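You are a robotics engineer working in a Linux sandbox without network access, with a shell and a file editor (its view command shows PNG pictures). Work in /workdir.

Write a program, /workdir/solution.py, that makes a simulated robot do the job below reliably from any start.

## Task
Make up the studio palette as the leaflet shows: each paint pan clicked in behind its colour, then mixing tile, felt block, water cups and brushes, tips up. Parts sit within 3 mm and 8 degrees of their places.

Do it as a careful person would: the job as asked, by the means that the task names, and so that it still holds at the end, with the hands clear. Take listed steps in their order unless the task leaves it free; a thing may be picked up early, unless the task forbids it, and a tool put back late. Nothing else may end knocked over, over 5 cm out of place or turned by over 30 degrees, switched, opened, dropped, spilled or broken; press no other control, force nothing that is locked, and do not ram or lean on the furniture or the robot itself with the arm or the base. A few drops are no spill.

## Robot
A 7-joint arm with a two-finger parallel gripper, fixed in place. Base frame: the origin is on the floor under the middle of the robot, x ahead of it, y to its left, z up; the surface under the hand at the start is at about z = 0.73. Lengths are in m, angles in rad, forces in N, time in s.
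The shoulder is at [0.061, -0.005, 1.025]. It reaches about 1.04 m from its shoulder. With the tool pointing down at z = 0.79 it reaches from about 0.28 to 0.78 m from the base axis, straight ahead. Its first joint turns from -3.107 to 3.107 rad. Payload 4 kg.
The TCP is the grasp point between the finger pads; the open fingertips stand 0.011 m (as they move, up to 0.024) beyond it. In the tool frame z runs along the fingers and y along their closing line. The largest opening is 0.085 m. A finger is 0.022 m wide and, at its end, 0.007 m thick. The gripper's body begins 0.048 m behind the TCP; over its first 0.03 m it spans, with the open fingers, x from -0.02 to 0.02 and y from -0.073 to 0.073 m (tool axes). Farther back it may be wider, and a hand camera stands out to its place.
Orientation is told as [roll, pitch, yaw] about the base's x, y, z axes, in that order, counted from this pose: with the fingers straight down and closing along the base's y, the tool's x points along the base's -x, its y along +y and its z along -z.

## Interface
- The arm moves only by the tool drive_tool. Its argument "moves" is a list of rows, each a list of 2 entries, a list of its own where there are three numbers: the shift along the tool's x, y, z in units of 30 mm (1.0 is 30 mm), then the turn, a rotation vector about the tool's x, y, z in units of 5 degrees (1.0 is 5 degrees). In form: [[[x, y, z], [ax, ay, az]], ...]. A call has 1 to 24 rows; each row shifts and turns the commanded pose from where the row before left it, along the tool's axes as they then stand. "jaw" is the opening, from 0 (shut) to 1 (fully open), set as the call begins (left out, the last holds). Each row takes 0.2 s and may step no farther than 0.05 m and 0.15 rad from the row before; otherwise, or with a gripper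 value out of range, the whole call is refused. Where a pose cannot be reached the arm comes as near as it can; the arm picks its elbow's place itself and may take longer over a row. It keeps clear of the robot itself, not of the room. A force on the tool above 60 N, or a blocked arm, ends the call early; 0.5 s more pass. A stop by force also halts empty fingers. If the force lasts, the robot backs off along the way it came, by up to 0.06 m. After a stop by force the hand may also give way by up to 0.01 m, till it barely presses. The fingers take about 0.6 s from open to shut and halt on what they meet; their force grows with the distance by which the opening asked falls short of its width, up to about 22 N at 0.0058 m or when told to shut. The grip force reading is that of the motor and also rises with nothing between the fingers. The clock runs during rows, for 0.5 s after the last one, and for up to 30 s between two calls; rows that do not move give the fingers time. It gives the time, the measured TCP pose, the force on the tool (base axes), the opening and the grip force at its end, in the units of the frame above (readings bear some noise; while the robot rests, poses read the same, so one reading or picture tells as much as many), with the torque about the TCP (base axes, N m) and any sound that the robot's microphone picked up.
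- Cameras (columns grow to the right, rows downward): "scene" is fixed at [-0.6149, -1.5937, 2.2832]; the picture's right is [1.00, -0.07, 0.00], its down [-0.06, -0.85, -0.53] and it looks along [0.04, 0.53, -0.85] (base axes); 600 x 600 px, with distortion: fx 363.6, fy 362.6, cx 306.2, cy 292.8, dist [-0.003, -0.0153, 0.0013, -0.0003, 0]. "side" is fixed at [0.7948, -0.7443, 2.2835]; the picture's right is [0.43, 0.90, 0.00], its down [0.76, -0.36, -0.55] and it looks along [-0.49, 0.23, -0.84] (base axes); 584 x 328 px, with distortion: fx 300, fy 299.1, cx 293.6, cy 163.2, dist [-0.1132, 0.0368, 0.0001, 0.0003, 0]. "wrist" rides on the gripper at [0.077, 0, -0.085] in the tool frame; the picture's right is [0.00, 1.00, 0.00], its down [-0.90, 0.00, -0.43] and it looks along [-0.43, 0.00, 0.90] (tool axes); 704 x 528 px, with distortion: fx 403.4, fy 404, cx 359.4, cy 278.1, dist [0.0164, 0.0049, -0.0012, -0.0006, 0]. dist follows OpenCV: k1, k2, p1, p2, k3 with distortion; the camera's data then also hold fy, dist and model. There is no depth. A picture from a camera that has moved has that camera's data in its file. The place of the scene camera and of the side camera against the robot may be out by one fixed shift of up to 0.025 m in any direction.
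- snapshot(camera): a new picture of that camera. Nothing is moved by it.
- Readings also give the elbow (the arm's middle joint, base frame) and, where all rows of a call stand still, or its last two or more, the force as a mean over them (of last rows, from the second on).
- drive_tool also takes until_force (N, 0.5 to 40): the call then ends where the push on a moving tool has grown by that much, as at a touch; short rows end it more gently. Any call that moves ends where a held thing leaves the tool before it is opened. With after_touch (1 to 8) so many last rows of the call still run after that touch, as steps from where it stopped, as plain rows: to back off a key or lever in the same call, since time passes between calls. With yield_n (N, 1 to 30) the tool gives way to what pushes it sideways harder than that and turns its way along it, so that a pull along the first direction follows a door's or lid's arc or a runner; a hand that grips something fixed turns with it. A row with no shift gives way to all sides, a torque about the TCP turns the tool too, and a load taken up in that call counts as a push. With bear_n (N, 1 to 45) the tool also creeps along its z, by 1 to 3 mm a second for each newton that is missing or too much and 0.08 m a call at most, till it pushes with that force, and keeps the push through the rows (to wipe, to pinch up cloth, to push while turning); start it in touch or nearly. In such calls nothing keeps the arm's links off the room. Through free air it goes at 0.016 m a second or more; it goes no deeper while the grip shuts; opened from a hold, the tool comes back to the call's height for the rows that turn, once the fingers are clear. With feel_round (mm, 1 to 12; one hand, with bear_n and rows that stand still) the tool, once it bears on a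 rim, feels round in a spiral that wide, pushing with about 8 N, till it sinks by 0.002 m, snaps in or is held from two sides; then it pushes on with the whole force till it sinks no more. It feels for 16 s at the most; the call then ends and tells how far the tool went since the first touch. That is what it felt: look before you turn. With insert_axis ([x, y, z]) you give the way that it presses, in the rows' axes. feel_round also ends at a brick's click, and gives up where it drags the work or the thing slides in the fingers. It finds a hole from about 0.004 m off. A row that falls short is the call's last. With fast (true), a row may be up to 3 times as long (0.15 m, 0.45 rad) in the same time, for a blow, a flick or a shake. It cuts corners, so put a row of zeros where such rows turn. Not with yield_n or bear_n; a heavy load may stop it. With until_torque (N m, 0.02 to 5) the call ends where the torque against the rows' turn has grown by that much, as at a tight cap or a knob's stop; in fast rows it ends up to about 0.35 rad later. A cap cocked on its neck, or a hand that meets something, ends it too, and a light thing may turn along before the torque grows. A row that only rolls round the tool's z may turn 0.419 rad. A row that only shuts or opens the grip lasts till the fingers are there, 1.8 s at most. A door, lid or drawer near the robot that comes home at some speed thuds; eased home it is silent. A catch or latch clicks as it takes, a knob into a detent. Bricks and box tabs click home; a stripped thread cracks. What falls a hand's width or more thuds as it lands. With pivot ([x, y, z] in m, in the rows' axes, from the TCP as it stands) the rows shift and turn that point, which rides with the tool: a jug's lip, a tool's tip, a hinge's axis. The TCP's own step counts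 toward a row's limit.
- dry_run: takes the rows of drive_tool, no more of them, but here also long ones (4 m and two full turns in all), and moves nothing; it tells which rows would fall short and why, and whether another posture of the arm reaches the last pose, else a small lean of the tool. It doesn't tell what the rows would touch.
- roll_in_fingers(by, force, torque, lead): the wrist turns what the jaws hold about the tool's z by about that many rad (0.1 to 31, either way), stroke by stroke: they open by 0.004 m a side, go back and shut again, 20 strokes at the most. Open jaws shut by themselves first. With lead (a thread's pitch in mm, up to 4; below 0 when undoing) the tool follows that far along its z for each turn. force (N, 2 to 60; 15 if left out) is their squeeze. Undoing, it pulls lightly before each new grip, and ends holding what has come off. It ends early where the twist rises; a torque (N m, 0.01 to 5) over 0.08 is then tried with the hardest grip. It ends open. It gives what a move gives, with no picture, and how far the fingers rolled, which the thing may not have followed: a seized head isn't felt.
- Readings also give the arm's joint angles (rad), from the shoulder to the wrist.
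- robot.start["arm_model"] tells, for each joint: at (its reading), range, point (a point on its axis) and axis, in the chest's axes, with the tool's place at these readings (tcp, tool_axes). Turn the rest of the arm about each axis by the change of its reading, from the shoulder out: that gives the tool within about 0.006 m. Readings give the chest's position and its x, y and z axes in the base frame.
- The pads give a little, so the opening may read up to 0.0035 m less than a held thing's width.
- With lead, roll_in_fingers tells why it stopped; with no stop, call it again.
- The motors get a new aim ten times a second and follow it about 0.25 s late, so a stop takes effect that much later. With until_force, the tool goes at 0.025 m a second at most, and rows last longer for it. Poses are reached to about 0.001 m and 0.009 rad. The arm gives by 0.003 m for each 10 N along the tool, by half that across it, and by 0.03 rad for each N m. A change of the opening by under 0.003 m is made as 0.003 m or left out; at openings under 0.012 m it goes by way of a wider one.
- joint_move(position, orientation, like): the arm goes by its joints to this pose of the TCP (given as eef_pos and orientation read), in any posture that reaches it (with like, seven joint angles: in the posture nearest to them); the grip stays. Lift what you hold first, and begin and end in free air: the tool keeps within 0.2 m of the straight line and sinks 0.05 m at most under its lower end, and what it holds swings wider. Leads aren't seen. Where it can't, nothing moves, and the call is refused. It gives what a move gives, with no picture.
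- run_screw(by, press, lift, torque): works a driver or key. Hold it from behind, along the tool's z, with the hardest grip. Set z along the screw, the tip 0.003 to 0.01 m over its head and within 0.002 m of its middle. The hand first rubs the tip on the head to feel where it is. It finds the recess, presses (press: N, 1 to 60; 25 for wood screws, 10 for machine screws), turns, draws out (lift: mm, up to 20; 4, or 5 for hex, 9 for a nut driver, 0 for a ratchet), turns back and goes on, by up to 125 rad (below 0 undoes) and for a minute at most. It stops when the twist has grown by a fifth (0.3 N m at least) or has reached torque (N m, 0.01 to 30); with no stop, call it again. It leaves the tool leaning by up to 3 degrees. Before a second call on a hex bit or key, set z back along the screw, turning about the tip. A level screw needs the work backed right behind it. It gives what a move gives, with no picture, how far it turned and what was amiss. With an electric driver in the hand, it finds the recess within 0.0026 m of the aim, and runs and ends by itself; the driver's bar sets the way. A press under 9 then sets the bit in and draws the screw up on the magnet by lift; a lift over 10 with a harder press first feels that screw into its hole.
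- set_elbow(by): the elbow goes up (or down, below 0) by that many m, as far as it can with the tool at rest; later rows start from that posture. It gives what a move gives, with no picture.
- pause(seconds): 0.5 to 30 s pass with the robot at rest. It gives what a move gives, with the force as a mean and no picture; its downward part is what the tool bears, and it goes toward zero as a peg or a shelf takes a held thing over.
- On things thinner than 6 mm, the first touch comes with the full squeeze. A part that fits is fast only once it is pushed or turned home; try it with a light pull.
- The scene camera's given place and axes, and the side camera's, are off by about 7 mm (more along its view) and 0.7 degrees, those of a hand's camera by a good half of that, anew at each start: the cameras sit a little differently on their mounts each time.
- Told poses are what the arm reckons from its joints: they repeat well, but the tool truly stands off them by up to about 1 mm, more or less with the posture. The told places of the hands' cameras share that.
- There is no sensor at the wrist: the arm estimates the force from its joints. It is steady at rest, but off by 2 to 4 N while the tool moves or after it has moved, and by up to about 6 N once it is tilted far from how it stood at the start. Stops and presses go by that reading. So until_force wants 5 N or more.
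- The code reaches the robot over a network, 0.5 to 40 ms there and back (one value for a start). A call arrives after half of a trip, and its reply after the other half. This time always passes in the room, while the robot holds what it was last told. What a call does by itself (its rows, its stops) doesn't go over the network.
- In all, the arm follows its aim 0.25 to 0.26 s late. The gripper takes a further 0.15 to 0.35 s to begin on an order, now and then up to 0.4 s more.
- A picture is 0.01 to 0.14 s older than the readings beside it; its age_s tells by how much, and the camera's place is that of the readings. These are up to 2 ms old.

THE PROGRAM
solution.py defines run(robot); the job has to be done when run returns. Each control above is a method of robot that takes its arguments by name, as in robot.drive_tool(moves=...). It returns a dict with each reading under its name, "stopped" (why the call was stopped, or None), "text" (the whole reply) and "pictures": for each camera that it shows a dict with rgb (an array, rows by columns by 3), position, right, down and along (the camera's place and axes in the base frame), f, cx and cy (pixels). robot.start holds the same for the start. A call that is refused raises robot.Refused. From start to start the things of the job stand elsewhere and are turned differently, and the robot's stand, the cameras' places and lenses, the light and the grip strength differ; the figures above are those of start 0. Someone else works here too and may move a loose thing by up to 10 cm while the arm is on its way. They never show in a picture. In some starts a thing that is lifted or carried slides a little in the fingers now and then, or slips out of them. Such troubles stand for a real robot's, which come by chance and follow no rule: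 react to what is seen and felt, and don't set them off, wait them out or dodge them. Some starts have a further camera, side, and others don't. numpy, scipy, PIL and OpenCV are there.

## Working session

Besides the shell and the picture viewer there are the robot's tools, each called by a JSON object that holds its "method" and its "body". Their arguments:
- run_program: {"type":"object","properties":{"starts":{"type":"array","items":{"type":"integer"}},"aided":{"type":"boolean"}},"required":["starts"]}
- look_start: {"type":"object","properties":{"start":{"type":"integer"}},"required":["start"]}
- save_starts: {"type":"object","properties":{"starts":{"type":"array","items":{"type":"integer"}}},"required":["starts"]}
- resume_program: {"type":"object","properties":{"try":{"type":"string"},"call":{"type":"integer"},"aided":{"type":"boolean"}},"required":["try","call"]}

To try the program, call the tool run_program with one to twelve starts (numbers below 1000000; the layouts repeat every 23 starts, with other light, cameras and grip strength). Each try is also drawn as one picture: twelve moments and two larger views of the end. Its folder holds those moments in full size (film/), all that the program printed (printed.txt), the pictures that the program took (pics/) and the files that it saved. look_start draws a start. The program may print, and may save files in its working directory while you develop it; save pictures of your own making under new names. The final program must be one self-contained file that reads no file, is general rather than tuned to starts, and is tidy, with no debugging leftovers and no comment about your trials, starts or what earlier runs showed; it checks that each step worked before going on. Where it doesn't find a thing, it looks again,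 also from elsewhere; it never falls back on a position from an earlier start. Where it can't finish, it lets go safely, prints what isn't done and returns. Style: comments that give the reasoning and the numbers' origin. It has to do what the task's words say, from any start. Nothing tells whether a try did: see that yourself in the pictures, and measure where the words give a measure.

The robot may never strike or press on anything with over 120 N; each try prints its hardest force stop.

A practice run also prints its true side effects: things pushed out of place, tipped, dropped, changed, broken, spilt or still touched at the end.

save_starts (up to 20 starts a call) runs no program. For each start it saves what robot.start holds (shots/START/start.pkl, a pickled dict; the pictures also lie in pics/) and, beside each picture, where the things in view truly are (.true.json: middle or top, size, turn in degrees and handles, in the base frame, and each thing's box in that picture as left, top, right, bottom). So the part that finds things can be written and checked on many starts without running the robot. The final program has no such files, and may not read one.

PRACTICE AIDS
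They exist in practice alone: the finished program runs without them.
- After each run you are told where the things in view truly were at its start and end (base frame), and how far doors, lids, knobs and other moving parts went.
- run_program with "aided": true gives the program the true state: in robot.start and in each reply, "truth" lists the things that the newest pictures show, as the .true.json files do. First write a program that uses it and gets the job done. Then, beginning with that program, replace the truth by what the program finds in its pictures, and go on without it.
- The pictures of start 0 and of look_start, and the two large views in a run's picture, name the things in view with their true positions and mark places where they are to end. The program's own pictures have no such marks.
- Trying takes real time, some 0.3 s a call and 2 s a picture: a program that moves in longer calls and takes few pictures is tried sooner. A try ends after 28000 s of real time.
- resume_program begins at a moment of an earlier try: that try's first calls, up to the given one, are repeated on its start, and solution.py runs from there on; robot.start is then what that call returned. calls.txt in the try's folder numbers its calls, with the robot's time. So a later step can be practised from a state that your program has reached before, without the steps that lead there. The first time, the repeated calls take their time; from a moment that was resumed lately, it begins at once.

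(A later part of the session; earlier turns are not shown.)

```bash
cd /workdir; cat src/a_geom.py src/b_shapes.py src/c_kit.py
```

```text
import copy
import itertools
import re
from dataclasses import dataclass

import cv2
import numpy as np
from scipy.ndimage import gaussian_filter1d, maximum_filter
from scipy.optimize import least_squares, linear_sum_assignment
from scipy.spatial.transform import Rotation

MM = 1e-3
DEG = np.pi / 180
UP = np.array([0.0, 0.0, 1.0])
inv = np.linalg.inv
norm = np.linalg.norm


class Trouble(Exception):
    """A step did not work; the message says what was seen or felt."""


# ---------------------------------------------------------------------------
# Poses are 4 x 4 matrices.

def pose(place=(0, 0, 0), turn=(0, 0, 0)):
    """The pose at a place, turned by a rotation vector."""
    frame = np.eye(4)
    frame[:3, :3] = Rotation.from_rotvec(turn).as_matrix()
    frame[:3, 3] = place
    return frame


def level_pose(place, yaw=0.0):
    return pose(place, UP * yaw)


def shifted(frame, shift):
    """The pose shifted along the base's axes."""
    return pose(shift) @ frame


def turned_about(frame, point, turn):
    """The pose turned about a point by a rotation vector in the base's axes."""
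    return pose(point, turn) @ pose(-point) @ frame


def at_height(frame, z):
    return shifted(frame, UP * (z - frame[2, 3]))


def nudged(frame, step):
    """The pose after a shift and a turn along its own axes (six numbers)."""
    return frame @ pose(step[:3], step[3:])


def step_between(a, b):
    """The six numbers that nudge pose a into pose b."""
    change = inv(a) @ b
    return np.r_[change[:3, 3], Rotation.from_matrix(change[:3, :3]).as_rotvec()]


def between(a, b, share):
    """A pose on the straight way from a to b."""
    return nudged(a, share * step_between(a, b))


def put(frame, points):
    return np.asarray(points) @ frame[:3, :3].T + frame[:3, 3]


def yaw_of(frame):
    return np.arctan2(frame[1, 0], frame[0, 0])


def bearing_of(place):
    return float(np.arctan2(place[1], place[0]))


def toward(bearing):
    return np.array([np.cos(bearing), np.sin(bearing), 0.0])


def tilt_of(frame):
    return np.arccos(np.clip(frame[2, 2], -1, 1))


def wrap(angle, period=2 * np.pi):
    return (angle + period / 2) % period - period / 2


def unit(vectors):
    return vectors / np.maximum(norm(vectors, axis=-1, keepdims=True), 1e-12)


def box_corners(low, high):
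    return np.array(list(itertools.product(*zip(low, high))))


# ---------------------------------------------------------------------------
# Outlines. A shape, as the camera sees it, is a table with one row for each sample of an edge:
# its place, its direction, the way to the inside, and how the inside differs from the outside.

BRIGHT, DARK, RED, ANY = range(4)
PLACE, ALONG, INWARD, CONTRAST = slice(0, 3), slice(3, 6), slice(6, 9), 9


def edge_rows(places, along, inward, contrast):
    rows = np.zeros((len(places), 10))
    rows[:, PLACE], rows[:, ALONG], rows[:, INWARD] = places, along, inward
    rows[:, CONTRAST] = contrast
    return rows


def rectangle(middle, size, contrast, pitch, corner):
    """The four sides of a level rectangle, sampled every `pitch` and `corner` short of the ends."""
    sides = []
    for along, across in ((0, 1), (1, 0)):
        half = size[along] / 2 - corner
        steps = np.linspace(-half, half, max(2, round(2 * half / pitch) + 1))
        for side in (-1, 1):
            outward = side * np.eye(3)[across]
            places = middle + np.outer(steps, np.eye(3)[along]) + outward * size[across] / 2
            sides.append(edge_rows(places, np.eye(3)[along], -outward, contrast))
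    return np.vstack(sides)


def circle(middle, radius, contrast, count):
    angles = np.arange(count) * 2 * np.pi / count
    outward = np.c_[np.cos(angles), np.sin(angles), np.zeros(count)]
    return edge_rows(middle + radius * outward, np.cross(UP, outward), -outward, contrast)


def facing(rows, eye):
    """The samples whose outer side is turned to the eye."""
    return rows[np.sum((eye - rows[:, PLACE]) * rows[:, INWARD], axis=1) < 0]


def above(outline, height):
    """The outline of a part that stands this deep in a hole."""
    def rest(eye):
        rows = outline(eye)
        return rows[rows[:, 2] > height]
    return rest


def riding(outline, frame):
    """The outline of a part that has this pose, told in the frame that the pose refers to."""
    def moved(eye):
        rows = outline(put(inv(frame), eye))
        turned = [rows[:, columns] @ frame[:3, :3].T for columns in (ALONG, INWARD)]
        return edge_rows(put(frame, rows[:, PLACE]), *turned, rows[:, CONTRAST])
    return moved


def box_silhouette(size, radius, eye, contrast, pitch):
    """The outline of a box with rounded edges that stands on the origin. It is the outline of the
    box's sharp core, pushed out by the radius at right angles to the line of sight."""
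    core = np.array(size) / 2 - radius
    middle = UP * size[2] / 2
    edges = []
    for axis, signs in itertools.product(range(3), itertools.product((-1, 1), repeat=2)):
        along = np.eye(3)[axis]
        quadrant = np.insert(np.array(signs, float), axis, 0)
        half = core[axis] - radius
        steps = np.linspace(-half, half, max(2, round(2 * half / pitch) + 1))
        places = middle + quadrant * core + np.outer(steps, along)
        outward = unit(np.cross(along, places[0] - eye))
        outward *= np.sign(outward @ quadrant)
        if np.all(outward * quadrant >= 0):
            edges.append(edge_rows(places + radius * outward, along, -outward, contrast))
    return np.vstack(edges)


def box_creases(size, radius, eye, pitch):
    """Where a white box's top meets the sides that the eye sees, which lie in shade. The light
    falls off about 60 degrees down the rounded edge."""
    inset, drop = radius * (1 - np.sin(60 * DEG)), radius * (1 - np.cos(60 * DEG))
    return facing(rectangle(UP * (size[2] - drop), size[:2] - 2 * inset, BRIGHT, pitch, radius), eye)


def lathe_silhouette(profile, eye, contrast, pitch):
    """The two sides of a thing turned about z, from its profile of (height, radius) pairs."""
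    heights = np.arange(profile[0, 0], profile[-1, 0], pitch)
    radii = np.interp(heights, *profile.T)
    flare = np.gradient(radii, heights)
    sideways = unit(np.cross(UP, eye))
    return np.vstack([edge_rows(np.outer(heights, UP) + np.outer(radii, outward),
                                UP + np.outer(flare, outward), -outward, contrast)
                      for outward in (sideways, -sideways)])


# ---------------------------------------------------------------------------
# The kit. All sizes were measured on the kit itself, from several sides with the wrist camera.
# The palette's frame lies in the middle of its top face, with x to the user's right and y away
# from the user. A part's frame lies in the middle of its foot, with x along its length.

PALETTE_SIZE = np.array([310, 176, 20]) * MM
RECESS_DEPTH = 6 * MM
POCKETS = [np.array([x, y, 0]) * MM for y in (8.1, -47.9) for x in range(-125, 51, 35)]
STRIPS = [np.array([-37.5, y, 0.3]) * MM for y in (-16, -72)]
SWATCHES = [np.array([x, y, 0.3]) * MM for y in (-16, -72) for x in range(-125, 51, 35)]
TILE_RECESS = np.array([-85, 60, 0]) * MM
FELT_RECESS = np.array([18, 60, 0]) * MM
CUP_RECESSES = [np.array([115, y, 0]) * MM for y in (6, -52)]
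HOLDER_TOP, HOLDER_SIZE = np.array([112.5, 63, 22]) * MM, np.array([76, 28, 22]) * MM
BRUSH_HOLES = [np.array([x, 63, 22]) * MM for x in (135, 90)]

STRIP_EDGES = np.vstack([rectangle(middle, (210 * MM, 14 * MM), BRIGHT, 5 * MM, 2 * MM)
                         for middle in STRIPS])
SWATCH_EDGES = np.vstack([rectangle(middle, (28 * MM, 11.8 * MM), DARK, 6 * MM, 4.5 * MM)
                          for middle in SWATCHES])
HOLE_EDGES = np.vstack([circle(middle, 4.7 * MM, DARK, 16) for middle in BRUSH_HOLES])
BORDER_EDGES = np.vstack([
    rectangle(np.zeros(3), PALETTE_SIZE, ANY, 8 * MM, 4 * MM),
    rectangle(HOLDER_TOP, HOLDER_SIZE, ANY, 4 * MM, 3 * MM)])
RECESS_EDGES = np.vstack(
    [rectangle(middle, (20.9 * MM, 30.9 * MM), DARK, 6 * MM, 4 * MM) for middle in POCKETS]
    + [rectangle(TILE_RECESS, (112 * MM, 40 * MM), DARK, 6 * MM, 4 * MM),
       rectangle(FELT_RECESS, (47.9 * MM, 33.9 * MM), DARK, 6 * MM, 4 * MM)]
    + [circle(middle, 20.75 * MM, DARK, 32) for middle in CUP_RECESSES])

# Top edges for keeping the hand clear: of the palette, and of the rack in which the brushes wait.
PALETTE_POINTS = rectangle(np.zeros(3), PALETTE_SIZE, ANY, 8 * MM, 0)[:, PLACE]
HOLDER_POINTS = rectangle(HOLDER_TOP, HOLDER_SIZE, ANY, 8 * MM, 0)[:, PLACE]
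RACK_HEIGHT, RACK_PITCH = 26 * MM, 70 * MM
RACK_POINTS = rectangle(UP * RACK_HEIGHT, (120 * MM, 30 * MM), ANY, 8 * MM, 0)[:, PLACE]


def palette_outline(eye):
    """A recess's rim shows only where the dark wall under it is seen at least 3 pixels wide, and
    the brush holder hides what lies behind it."""
    sight = eye - RECESS_EDGES[:, PLACE]
    wall_angle = RECESS_DEPTH * np.sum(sight * RECESS_EDGES[:, INWARD], axis=1) / np.sum(sight ** 2, axis=1)
    rows = np.vstack([STRIP_EDGES, SWATCH_EDGES, HOLE_EDGES, BORDER_EDGES, RECESS_EDGES[wall_angle > 3 / 400]])
    hidden = np.zeros(len(rows), bool)
    for height in np.linspace(0, HOLDER_TOP[2], 4):
        crossing = rows[:, :2] + (eye[:2] - rows[:, :2]) * height / eye[2]
        hidden |= np.all(np.abs(crossing - HOLDER_TOP[:2]) < HOLDER_SIZE[:2] / 2 + MM, axis=1)
    return rows[~hidden | (rows[:, 2] > MM)]


PAN_SHELL = np.array([29.85, 19.9, 14.6]) * MM
PAN_PAINT = np.array([27.45, 17.5, 15.7]) * MM
BRUSH_PROFILE = np.array([(2.5, 3.7), (27, 3.7), (50.3, 5.8), (77.8, 5.8), (95, 4),
                          (113, 3.3), (120, 4), (135, 0.3)]) * MM
FERRULE = 95 * MM


def pan_outline(eye):
    """A white shell, and the paint that stands a little proud of it and hides its far rim."""
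    shell = box_silhouette(PAN_SHELL, 1 * MM, eye, ANY, 2 * MM)
    paint = rectangle(UP * PAN_SHELL[2], PAN_PAINT, DARK, 2 * MM, 2.5 * MM)
    slant = np.sum(unit(paint[:, PLACE] - eye) * -paint[:, INWARD], axis=1)
    return np.vstack([shell, paint[(slant < 0.35) & (eye[2] > PAN_SHELL[2])]])


def tile_outline(eye):
    return np.vstack([box_silhouette(TILE.size, 2.2 * MM, eye, ANY, 3 * MM),
                      box_creases(TILE.size, 2.2 * MM, eye, 3 * MM)])


def felt_outline(eye):
    return box_silhouette(FELT.size, 2.7 * MM, eye, ANY, 2.5 * MM)


CUP_RIM = np.vstack([circle(UP * 38 * MM, 16.9 * MM, DARK, 40), circle(UP * 38 * MM, 20.1 * MM, BRIGHT, 40)])


def cup_outline(eye):
    foot = facing(circle(np.zeros(3), 19.3 * MM, ANY, 48), eye)
    wall = lathe_silhouette(np.array([(3, 19.3), (30, 19.9)]) * MM, eye, ANY, 3 * MM)
    return np.vstack([CUP_RIM, foot, wall])


def brush_outline(eye):
    """The red handle with both its ends, and the bristles; the ferrule only mirrors the room."""
    near_side = unit(eye * [1, 1, 0])
    sides = lathe_silhouette(BRUSH_PROFILE, eye, RED, 2.5 * MM)
    bristles = sides[sides[:, 2] > 115 * MM]
    bristles[:, CONTRAST] = ANY
    ends = []
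    for height, radius, inward in ((1.5 * MM, 3.7 * MM, UP), (FERRULE, 4 * MM, -UP)):
        ring = circle(UP * height, radius, RED, 36)
        ring = ring[ring[:, INWARD] @ near_side < -0.7]
        ring[:, INWARD] = inward
        ends.append(ring)
    return np.vstack([sides[sides[:, 2] < FERRULE - MM], bristles, *ends])


@dataclass(eq=False)
class Kind:
    name: str
    size: np.ndarray        # length, width, height
    outline: callable
    face: np.ndarray        # the flat pattern on its top by which it is searched for
    sure: float             # search score plus agreement that no look-alike on the desk reaches
    round: bool
    depth: float            # how deep it goes into the palette
    tips: float             # how high above its foot the fingers end
    pad: float              # how far up the pads its axis crosses their middle
    leans: tuple            # the hand's leans to choose from, in degrees

    def corners(self):
        return box_corners(self.size * [-0.5, -0.5, 0], self.size * [0.5, 0.5, 1])

    def box(self):
        return self.corners()[None, [0, -1]]

    def middle(self):
        return UP * self.size[2] / 2

    def turns(self):
        """The turns about z that leave it looking the same."""
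        return [pose(turn=UP * angle * DEG) for angle in range(0, 360, 10 if self.round else 180)]

    def points(self):
        """Points all round its sides, for keeping the hand off it."""
        ring = (circle(np.zeros(3), self.size[0] / 2, ANY, 12) if self.round
                else rectangle(np.zeros(3), self.size, ANY, 8 * MM, 0))[:, PLACE]
        heights = np.linspace(0, self.size[2], 2 + int(self.size[2] / (12 * MM)))
        return np.vstack([ring + UP * height for height in heights])

    def sunk_outline(self):
        """What shows of it in a recess, in the holder or in the rack."""
        return above(self.outline, RACK_HEIGHT + 2 * MM if self is BRUSH else self.depth + MM)


def top_face(length, width, contrast=BRIGHT):
    return rectangle(np.zeros(3), (length * MM, width * MM), contrast, 2 * MM, 2.5 * MM)


# The fingers end 1.5 mm above the palette when a flat part is home. The brush is taken by the
# thick of its handle with a leaning hand, which lets its bristles pass in front of the palm.
PAN = Kind("paint pan", np.array([30, 20, 16]) * MM, pan_outline,
           np.vstack([top_face(30.5, 20.5), top_face(27, 17, DARK)]), sure=1.1,
           round=False, depth=RECESS_DEPTH, tips=7.5 * MM, pad=4 * MM, leans=(0, 8, 14, 20))
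TILE = Kind("mixing tile", np.array([110, 37.9, 16.2]) * MM, tile_outline, top_face(109, 37), sure=1.48,
            round=False, depth=RECESS_DEPTH, tips=7.5 * MM, pad=4 * MM, leans=(0, 10))
FELT = Kind("felt block", np.array([45.9, 31.85, 21.85]) * MM, felt_outline, top_face(44.5, 30.5), sure=1.6,
            round=False, depth=RECESS_DEPTH, tips=8.5 * MM, pad=7 * MM, leans=(0, 10, 20))
CUP = Kind("water cup", np.array([40, 40, 38]) * MM, cup_outline, CUP_RIM, sure=1.1,
           round=True, depth=RECESS_DEPTH, tips=17 * MM, pad=10 * MM, leans=(0, 10, 20))
BRUSH = Kind("brush", np.array([12, 12, 135]) * MM, brush_outline, None, sure=0.75,
             round=True, depth=22 * MM, tips=59 * MM, pad=24 * MM, leans=(32, 38))


# ---------------------------------------------------------------------------
# The hand

FINGER_WIDTH = 22 * MM


def hand_pose(place, yaw=0.0, lean=0.0):
    """Fingers down and closing across the heading `yaw`; a lean swings them toward that heading."""
    return level_pose(place, yaw) @ pose(turn=(0, np.pi - lean, 0))


def heading_of(tool):
    """The hand's yaw, counted so that it stays clear of the last joint's end (a little above 0)."""
    return wrap(np.arctan2(-tool[0, 1], tool[1, 1]) + 90 * DEG) - 90 * DEG


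def halfway_between(start, goal):
    """The tool's pose halfway, turning the way round that the last joint allows."""
    half_turn = level_pose((0, 0, 0), (heading_of(goal) - heading_of(start)) / 2)
    halfway = between(half_turn @ start, inv(half_turn) @ goal, 0.5)
    halfway[:3, 3] = (start[:3, 3] + goal[:3, 3]) / 2
    return halfway


def finger_reach(opening):
    """How far the fingertips stand beyond the TCP; they swing back as they open (found by touch)."""
    return np.interp(opening, np.array([0, 20, 40, 60, 85]) * MM, np.array([24, 24.2, 22.5, 19, 11]) * MM)


def finger_boxes(opening):
    """Both fingers as boxes in the tool frame: the pad, its carrier, and the links above."""
    tip, inner = finger_reach(opening), opening / 2
    right = [((-11, 0, -38), (11, 7.5, 0)), ((-11, 0, -38), (11, 12, -12)),
             ((-14, 0, -55), (14, 19, -28)), ((-20, 0, -75), (20, 38, -45))]
    right = np.array(right) * MM + [0, inner, tip]
    left = np.sort(right * [1, -1, 1], axis=1)
    return np.vstack([right, left])


def hand_boxes(opening):
    """The fingers, the palm as told, and a generous allowance for the wrist and the camera."""
    span = opening / 2 / MM + 38
    body = [((-20, -span, -78), (20, span, -48)), ((-42, -42, -300), (42, 42, -78)),
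            ((20, -45, -125), (100, 45, -75))]
    return np.vstack([finger_boxes(opening), np.array(body) * MM])


def clearance(frame, boxes, points):
    """The least distance from the points to boxes that ride on a pose."""
    local = put(inv(frame), points)[:, None]
    return norm(np.maximum(np.maximum(boxes[:, 0] - local, local - boxes[:, 1]), 0), axis=2).min()


def hover_pose(tool, kind, frame, gap=28 * MM):
    """The tool raised from a grasp until its fingers are this far over the part."""
    fingers = put(tool, np.vstack([box_corners(*box) for box in finger_boxes(kind.size[1])]))
    return shifted(tool, UP * (put(frame, kind.corners())[:, 2].max() + gap - fingers[:, 2].min()))


@dataclass(eq=False)
class Grasp:
    tips: np.ndarray    # the pose of the spot between the fingertips, in the part's frame
    width: float        # of the part between the fingers
    cost: float = 0.0

    @property
    def tool(self):
        return self.tips @ pose((0, 0, -finger_reach(self.width)))


def finger_dip(lean):
    """How far the corner of a leaning finger lies under the middle of its tip."""
    return FINGER_WIDTH / 2 * abs(np.sin(lean))


def upright_grasps(kind):
    """Across the part's width or, as a second choice, across its length if the hand spans that."""
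    ways = [(0.0, kind.size[1], 0)]
    if kind.size[1] < kind.size[0] < 50 * MM:
        ways.append((np.pi / 2, kind.size[0], 6))
    for (yaw, width, cost), lean in itertools.product(ways, np.radians(kind.leans)):
        tips = toward(yaw) * kind.pad * np.sin(lean) + UP * (kind.tips + finger_dip(lean))
        yield Grasp(hand_pose(tips, yaw, lean), width, cost + lean / (25 * DEG))


def lying_grasp(kind, frame, heading, lean):
    """Round the middle of a fallen part: 4 mm past it, if that keeps the fingers off the floor."""
    corners = put(frame, kind.corners())
    tips = corners.mean(axis=0)
    tips[2] = max(tips[2] - 4 * MM, corners[:, 2].min() + 1.5 * MM + finger_dip(lean))
    across = np.abs(toward(heading + np.pi / 2) @ frame[:3, :3]).argmax()
    return Grasp(inv(frame) @ hand_pose(tips, heading, lean), kind.size[across], abs(lean) / (25 * DEG))
```

```bash
cd /workdir; cat src/d_view.py src/e_find.py src/f_arm.py
```

```text
# ---------------------------------------------------------------------------
# Seeing

class View:
    """One picture of the wrist camera. `mount` corrects the camera's told pose."""

    def __init__(self, picture, mount, tool, opening):
        self.rgb = picture["rgb"].astype(np.float32)
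        self.focal = np.array([picture["f"], picture.get("fy", picture["f"])])
        self.centre = np.array([picture["cx"], picture["cy"]])
        self.distortion = picture.get("dist", np.zeros(5))
        axes = np.stack([picture["right"], picture["down"], picture["along"]], axis=1)
        self.told = pose(picture["position"], Rotation.from_matrix(axes).as_rotvec())
        self.camera = self.told @ mount
        self.tool = tool
        # Every paint, the woods and the desk lack at least one primary, so the weakest channel
        # sets white things off from all of them. Red less green does that for the brushes.
        self.whiteness = self.rgb.min(axis=2)
        self.layers = np.dstack([self.whiteness, self.rgb[..., 0] - self.rgb[..., 1]])
        # The area is 1 where the picture is 3 pixels clear of its border and of the fingers.
        self.area = np.pad(np.ones_like(self.whiteness)[4:-4, 4:-4], 4)
        self.area = self.behind(put(tool, box_corners(*box)) for box in finger_boxes(opening)).area

    def behind(self, bodies):
        """The same view less what these bodies (sets of corners) hide."""
        view = copy.copy(self)
        view.area = self.area.copy()
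        for corners in bodies:
            hull = cv2.convexHull(np.clip(self.project(corners), -3000, 3000).astype(np.int32))
            cv2.fillConvexPoly(view.area, hull, 0)
            cv2.polylines(view.area, [hull], True, 0, thickness=6)
        return view

    def project(self, points):
        seen = put(inv(self.camera), points)
        x, y = np.moveaxis(seen[..., :2] / np.maximum(seen[..., 2:], 5 * MM), -1, 0)
        k1, k2, p1, p2, k3 = self.distortion
        r2 = np.minimum(x * x + y * y, 4.0)
        gain = 1 + r2 * (k1 + r2 * (k2 + r2 * k3))
        bent = [x * gain + 2 * p1 * x * y + p2 * (r2 + 2 * x * x),
                y * gain + 2 * p2 * x * y + p1 * (r2 + 2 * y * y)]
        return np.stack(bent, axis=-1) * self.focal + self.centre

    def point_at(self, pixel, z):
        """Where a pixel's ray meets the height z (the slight distortion is left out)."""
        ray = self.camera[:3, :3] @ np.r_[(pixel - self.centre) / self.focal, 1]
        return self.camera[:3, 3] + ray * (z - self.camera[2, 3]) / min(ray[2], -0.05)

    def eye_in(self, frame):
        return put(inv(frame), self.camera[:3, 3])

    @staticmethod
    def sample(image, pixels, border=cv2.BORDER_REPLICATE):
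        return cv2.remap(image, pixels.astype(np.float32), None, cv2.INTER_LINEAR, borderMode=border)

    def shows(self, points):
        return self.sample(self.area, self.project(points)[None], cv2.BORDER_CONSTANT)[0] > 0.99

    def colour(self, frame, size):
        """The median colour of a rectangle about a pose's origin, or None if most of it is hidden."""
        grid = itertools.product(*(np.linspace(-side / 2, side / 2, 9) for side in size), [0])
        points = put(frame, list(grid))
        points = points[self.shows(points)]
        if len(points) < 40:
            return None
        return np.median(self.sample(self.rgb, self.project(points)[None])[0], axis=0)

    def find_edges(self, frame, outline, reach):
        """Looks `reach` pixels to both sides of each sample of an outline for its edge."""
        whole = outline(self.eye_in(frame))
        rows = whole[self.shows(put(frame, whole[:, PLACE]))]
        if not len(rows):
            return Edges(self, rows[:, PLACE], rows[:, :2], rows[:, :2], np.zeros(0, bool), len(whole))
        pixels, along, inward = (self.project(put(frame, rows[:, PLACE] + 0.1 * MM * way))
                                 for way in (0, rows[:, ALONG], rows[:, INWARD]))
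        along = unit(along - pixels)
        normals = along[:, ::-1] * [-1, 1]
        normals *= np.sign(np.sum(normals * (inward - pixels), axis=1))[:, None]

        # Four parallel scans are averaged against the grain; slopes are in levels per pixel.
        offsets = np.arange(-reach - 2.5, reach + 2.6, 0.5)
        scans = [pixels[:, None] + offsets[:, None] * normals[:, None] + beside * along[:, None]
                 for beside in (-1.5, -0.5, 0.5, 1.5)]
        profiles = np.mean([np.dstack([self.sample(self.layers, scan), self.sample(self.rgb, scan)])
                            for scan in scans], axis=0)
        slopes = 2 * gaussian_filter1d(profiles, 1.5, axis=1, order=1)
        kinds = [slopes[..., 0], -slopes[..., 0], slopes[..., 1], norm(slopes[..., 2:], axis=2) / 1.7]
        strength = np.choose(rows[:, CONTRAST].astype(int)[:, None], kinds)[:, 4:-4]
        offsets = offsets[5:-5]

        before, here, after = strength[:, :-2], strength[:, 1:-1], strength[:, 2:]
        peaks = (here >= before) & (here > after) & (here > 2.5)
        merit = peaks * np.sqrt(np.abs(here)) * np.exp(-0.5 * (offsets / reach) ** 2)
        best = np.arange(len(rows)), merit.argmax(axis=1)
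        bend = np.minimum(before[best] - 2 * here[best] + after[best], -1e-6)
        found = offsets[best[1]] + 0.25 * (before[best] - after[best]) / bend
        edges = pixels + found[:, None] * normals
        return Edges(self, rows[:, PLACE], normals, edges, peaks[best], len(whole))


@dataclass
class Edges:
    view: View
    places: np.ndarray      # the outline's samples that are in view
    normals: np.ndarray     # their normals in the picture
    pixels: np.ndarray      # where the edges lie
    found: np.ndarray       # for which samples there is one
    total: int              # the number of all samples

    def misses(self, frame):
        pixels = self.view.project(put(frame, self.places))
        return np.sum((pixels - self.pixels) * self.normals, axis=1)


@dataclass
class Fit:
    frame: np.ndarray
    agreement: float    # share of the outline in view that lies within a pixel of an edge
    in_view: float      # share of the outline that is in view


def fit_outline(outline, guess, doubt, *views, reach=6.0):
    """Fits a pose so that outline(eye) lies on the edges in the views. `doubt` holds six standard
    deviations of the guess, along and about its axes."""
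    def misses(trial):
        return np.concatenate([edges.misses(nudged(guess, trial)) for edges in seen])

    step = np.zeros(6)
    for span in np.maximum(np.round(2 * reach * 0.65 ** np.arange(6)) / 2, 2.0):
        seen = [view.find_edges(nudged(guess, step), outline, span) for view in views]
        found = np.concatenate([edges.found for edges in seen])
        if found.sum() < 6:
            return Fit(guess, 0.0, 0.0)
        slopes = np.stack([misses(step + change) - misses(step) for change in 1e-5 * np.eye(6)], 1) / 1e-5
        for _ in range(4):
            # Edges are good to 0.3 pixel, but neighbours err alike, so each counts as 0.7.
            miss = misses(step)
            weighted = slopes.T * found / (1 + (miss / (0.3 * span)) ** 2) / 0.7 ** 2
            step = step - np.linalg.solve(weighted @ slopes + np.diag(doubt ** -2.0),
                                          weighted @ miss + step / doubt ** 2)
    agreement = np.mean(found / (1 + misses(step) ** 4))
    return Fit(nudged(guess, step), agreement, len(found) / sum(edges.total for edges in seen))


def best_of(fits):
    return max(fits, key=lambda fit: fit.agreement)


def search_plane(view, rows, z, yaws, cell, count):
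    """Rough poses at which a flat pattern of BRIGHT and DARK edges shows at the height z. The
    picture is redrawn as a map of that plane, and its slopes, all cut to about the same strength,
    are correlated with the pattern at each yaw."""
    height, width = view.whiteness.shape
    spread = np.array([view.point_at(corner, z) for corner in box_corners((0, 0), (width, height))])
    below = view.camera[:2, 3]
    low = np.maximum(spread.min(axis=0)[:2], below - 0.3)
    high = np.minimum(spread.max(axis=0)[:2], below + 0.3)
    x, y = np.meshgrid(np.arange(low[0], high[0], cell), np.arange(low[1], high[1], cell))
    pixels = view.project(np.dstack([x, y, np.full_like(x, z)]))
    chart = cv2.GaussianBlur(np.log(view.sample(view.whiteness, pixels) + 20), (0, 0), 0.8)
    slopes = np.array(np.gradient(chart))[::-1]
    slopes *= view.sample(view.area, pixels, cv2.BORDER_CONSTANT)
    slopes /= norm(slopes, axis=0) + 0.03

    half = int(norm(rows[:, :2], axis=1).max() / cell) + 3
    sign = np.where(rows[:, CONTRAST] == DARK, -1, 1) / len(rows)
    best, best_yaw = np.zeros(chart.shape), np.zeros(chart.shape)
    for yaw in yaws:
        turn = level_pose((0, 0, 0), yaw)
        column, row = (np.round(put(turn, rows[:, PLACE])[:, :2] / cell).astype(int) + half).T
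        score = 0
        for slope, inward in zip(slopes, put(turn, rows[:, INWARD]).T):
            kernel = np.zeros((2 * half + 1,) * 2, np.float32)
            np.add.at(kernel, (row, column), sign * inward)
            score = score + cv2.filter2D(slope, -1, kernel, borderType=cv2.BORDER_CONSTANT)
        best_yaw[score > best] = yaw
        best = np.maximum(best, score)
    peaks = np.argwhere((best == maximum_filter(best, int(12 * MM / cell))) & (best > 0.12))
    peaks = sorted(map(tuple, peaks), key=lambda peak: -best[peak])[:count]
    return [(level_pose((x[peak], y[peak], z), best_yaw[peak]), best[peak]) for peak in peaks]


# ---------------------------------------------------------------------------
# Finding things in pictures

FALLEN = 30 * DEG   # a part that is tilted by more does not stand on its foot


def doubts(sideways, height, tilt, yaw):
    """Standard deviations for fit_outline, from millimetres and degrees."""
    return np.array([sideways * MM, sideways * MM, height * MM, tilt * DEG, tilt * DEG, yaw * DEG])


def red_streaks(view):
    """The pixels at both ends of each oblong red patch."""
    smooth = cv2.GaussianBlur(view.rgb, (0, 0), 1.0) + 15
    red = smooth[..., 0] > 1.57 * smooth[..., 1]
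    _, labels, stats, _ = cv2.connectedComponentsWithStats(red.astype(np.uint8))
    for label in 1 + np.flatnonzero(stats[1:, cv2.CC_STAT_AREA] > 100):
        pixels = np.argwhere(labels == label)[:, ::-1].astype(float)
        middle = pixels.mean(axis=0)
        _, spread, (axis, _) = np.linalg.svd(pixels - middle, full_matrices=False)
        if spread[0] > 1.3 * spread[1]:
            yield middle + np.outer(np.percentile((pixels - middle) @ axis, (0.3, 99.7)), axis)


def search_face(view, face, z, size, count):
    """Searches for a part's upper face at turns so close that its ends are 1.25 mm off at most."""
    yaws = [0.0] if face is CUP_RIM else np.arange(-np.pi / 2, np.pi / 2, 2.5 * MM / max(size[:2]))
    return search_plane(view, face, z, yaws, 1 * MM if max(size[:2]) < 42 * MM else 2 * MM, count)


def upright_guesses(view, kind, floor):
    """Rough poses, with their search scores, of parts that stand at about this height."""
    if kind is not BRUSH:
        tops = search_face(view, kind.face, floor + kind.size[2], kind.size, 24 if kind is PAN else 5)
        return [(at_height(top, floor), score) for top, score in tops]
    # A brush points away from the spot under the camera, so its streak ends outward at the ferrule.
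    ferrules = [max((view.point_at(end, floor + FERRULE) for end in ends),
                    key=lambda point: norm(point - view.camera[:3, 3])) for ends in red_streaks(view)]
    return [(level_pose(ferrule - UP * FERRULE), 0.0) for ferrule in ferrules]


def lying_guesses(view, kind, floor):
    """Rough poses of parts that lie at about this height on any face, or of brushes on their side."""
    if kind is BRUSH:
        for ends in red_streaks(view):
            points = [view.point_at(end, floor + kind.size[0] / 2) for end in ends]
            for foot, ferrule in (points, points[::-1]):
                yield level_pose(foot, bearing_of(ferrule - foot)) @ pose(turn=(0, np.pi / 2, 0))
        return
    for axis, quarters in (((1, 0, 0), (0, 2)), ((1, 0, 0), (1, 3)), ((0, 1, 0), (1, 3))):
        turns = [pose(turn=np.array(axis) * quarter * np.pi / 2) for quarter in quarters]
        size = np.abs(turns[0][:3, :3]) @ kind.size
        for top, _ in search_face(view, top_face(*size[:2] / MM), floor + size[2], size, 3):
            for turn in turns:
                yield top @ pose(-UP * size[2] / 2) @ turn @ pose(-kind.middle())


def fit_standing(view, kind, outline, guess, floor):
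    """Fits an upright part on a floor, beginning where the guess's line of sight meets that floor."""
    sight = put(guess, UP * kind.size[2] * 0.7) - view.camera[:3, 3]
    start = level_pose(guess[:3, 3] + sight * (floor - guess[2, 3]) / sight[2], yaw_of(guess))
    return fit_outline(outline, start, doubts(4, 0.3, 0.2, 4), view, reach=4)


def fit_tilted(view, kind, outline, guess):
    """Fits a part that may have a side up on a rim, or may lean in its hole, from each such pose."""
    rolls, pitches = np.outer(RECESS_DEPTH / np.maximum(kind.size[1::-1], 0.7 * kind.size[2]), (0, -1, 1))
    first, *others = (fit_outline(outline, guess @ pose(turn=(roll, pitch, 0)), doubts(2.5, 2.5, 3, 5), view)
                      for roll, pitch in itertools.product(rolls, pitches))
    return first if first.agreement > best_of(others).agreement - 0.04 else best_of(others)


def tone(colour):
    """A colour as three numbers whose distances compare paints. Logarithms make the light's colour
    nearly a mere offset, and brightness, which varies over the desk, counts half."""
    levels = np.log(colour + 100)
    return levels - 0.5 * levels.mean()


def as_paint(swatch):
    """A paint sends back 0.7 of its matt swatch's light, and 0.05 of white as gloss (gamma 2.2)."""
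    return 255 * (0.7 * (swatch / 255) ** 2.2 + 0.05) ** (1 / 2.2)


def paint_tone(view, frame):
    colour = view.colour(frame @ pose(UP * PAN.size[2]), 0.6 * PAN.size[:2])
    return None if colour is None else tone(colour)


# ---------------------------------------------------------------------------
# Moving

ARM_STIFFNESS = 10 / (3 * MM)


class Arm:
    """Drives the tool to poses. Rows add up on the robot's commanded pose, which is not told. It is
    reckoned here as `aim`, and a Kalman filter trims it by the poses measured in free air, which
    scatter about it by 0.3 mm and 3 mrad."""

    SCATTER = np.diag([0.3 * MM] * 3 + [3e-3] * 3) ** 2
    STILL = [[0, 0, 0], [0, 0, 0]]

    def __init__(self, robot):
        self.robot = robot
        self.clicked = False
        self.read(robot.start)
        self.aim, self.aim_doubt = self.tool, self.SCATTER.copy()
        model = robot.start["arm_model"]
        shoulder, elbow, wrist = np.array(model["point"])[[1, 3, 5]]
        self.shoulder = robot.start["chest position"] + shoulder
        self.length = norm(elbow - shoulder) + norm(wrist - elbow)
        self.hand_length = norm(model["tcp"] - wrist)

    def read(self, reply):
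        self.tool = pose(reply["eef_pos"], Rotation.from_euler("xyz", reply["orientation"]).as_rotvec())
        self.tool = self.tool @ hand_pose((0, 0, 0))
        self.opening = reply["grip_width"]
        self.force = norm(reply["ft_force"])
        self.stopped = reply["stopped"] or ("out of reach" if "out of reach" in reply["text"] else None)
        # A pan goes home with a snap, and comes loose with a pop.
        for sound in re.findall(r"\b(?:snap|click|pop)\b", reply["text"].partition("heard")[2]):
            self.clicked = sound != "pop"

    def take_posture(self):
        """Brings the elbow up and the last joint to the side of its end stop from which the hand
        can turn right by most of a turn; heading_of counts on that."""
        bearing = bearing_of(self.tool[:3, 3])
        place = [0.5 * np.cos(bearing), 0.5 * np.sin(bearing), float(self.tool[2, 3])]
        self.read(self.robot.joint_move(position=place, orientation=[0.0, 0.0, bearing - 0.5],
                                        like=[bearing, 0.5, 0.0, 1.4, 0.0, 1.25, np.pi - 0.5]))
        self.aim, self.aim_doubt = self.tool, self.SCATTER.copy()

    @staticmethod
    def rows(start, goals, pace, turn):
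        """Equal steps along straight ways from goal to goal."""
        rows = []
        for goal in goals:
            step = step_between(start, goal)
            count = int(np.ceil(max(norm(step[:3]) / pace, norm(step[3:]) / turn, 1e-6)))
            stops = [between(start, goal, share) for share in np.linspace(0, 1, count + 1)]
            for step in map(step_between, stops, stops[1:]):
                rows.append([(step[:3] / (30 * MM)).tolist(), (step[3:] / (5 * DEG)).tolist()])
            start = goal
        return rows

    def move(self, *goals, pace=40 * MM, rest=0, opening=None, **stops):
        """Goes through the goals at `pace` a row. Gives False if the robot stopped on the way."""
        rows = self.rows(self.aim, goals, pace, 0.13) + [self.STILL] * rest
        if opening is not None:
            stops["jaw"] = float(np.clip(opening / (85 * MM), 0, 1))
        for first in range(0, len(rows), 24):
            self.read(self.robot.drive_tool(moves=rows[first:first + 24], **stops))
            if self.stopped:
                break
        self.follow(goals[-1] if goals else self.aim)
        return not self.stopped

    def follow(self, goal):
        """Brings the reckoned aim up to date after a move toward the goal."""
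        back = inv(goal) @ self.aim
        carry = np.kron(np.eye(2), back[:3, :3])
        carry[:3, 3:] = np.cross(back[:3, 3], back[:3, :3].T).T
        self.aim_doubt = carry @ self.aim_doubt @ carry.T + 0.005 * self.SCATTER
        self.aim = goal
        miss = step_between(goal, self.tool)
        if self.stopped and "row's line" in self.stopped:
            line = np.r_[unit(back[:3, 3]), 0, 0, 0]
            self.aim = nudged(goal, line * (line @ miss))
            self.aim_doubt += np.outer(line, line) * (2 * MM) ** 2
        elif self.stopped or (self.force < 3 and norm(miss[:3]) > 3 * MM):
            self.aim, self.aim_doubt = self.tool, 25 * self.SCATTER
        elif self.force < 3:
            gain = self.aim_doubt @ inv(self.aim_doubt + self.SCATTER)
            self.aim = nudged(goal, gain @ miss)
            self.aim_doubt -= gain @ self.aim_doubt

    def feel_round(self):
        """Bears down lightly and feels round in a small spiral until the load sinks."""
        self.read(self.robot.drive_tool(moves=[self.STILL] * 2, bear_n=9, feel_round=3,
                                        insert_axis=(-self.tool[2, :3]).tolist()))
        self.aim, self.aim_doubt = self.tool, 25 * self.SCATTER

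    def ease_off(self):
        """After a touch, rises to 0.4 mm over where the tool is, so that it bears on nothing."""
        self.move(at_height(self.aim, self.tool[2, 3] + 0.4 * MM))

    def is_at(self, goal, opening):
        """Whether a move to this pose and opening would be too small to matter."""
        step = step_between(self.aim, goal)
        return (norm(step[:3]) < 2 * MM and norm(step[3:]) < 1 * DEG
                and (opening is None or abs(opening - self.opening) < 3 * MM))

    def set_opening(self, opening):
        self.move(rest=1, opening=opening)

    def stretch(self, tool):
        """How far the arm has to be straightened for a pose; 1 is all the way."""
        return norm(put(tool, (0, 0, -self.hand_length)) - self.shoulder) / self.length

    def can_follow(self, goals):
        rows = self.rows(self.aim, goals, 1.0, np.pi)
        return "fall short" not in self.robot.dry_run(moves=rows)["text"]
```

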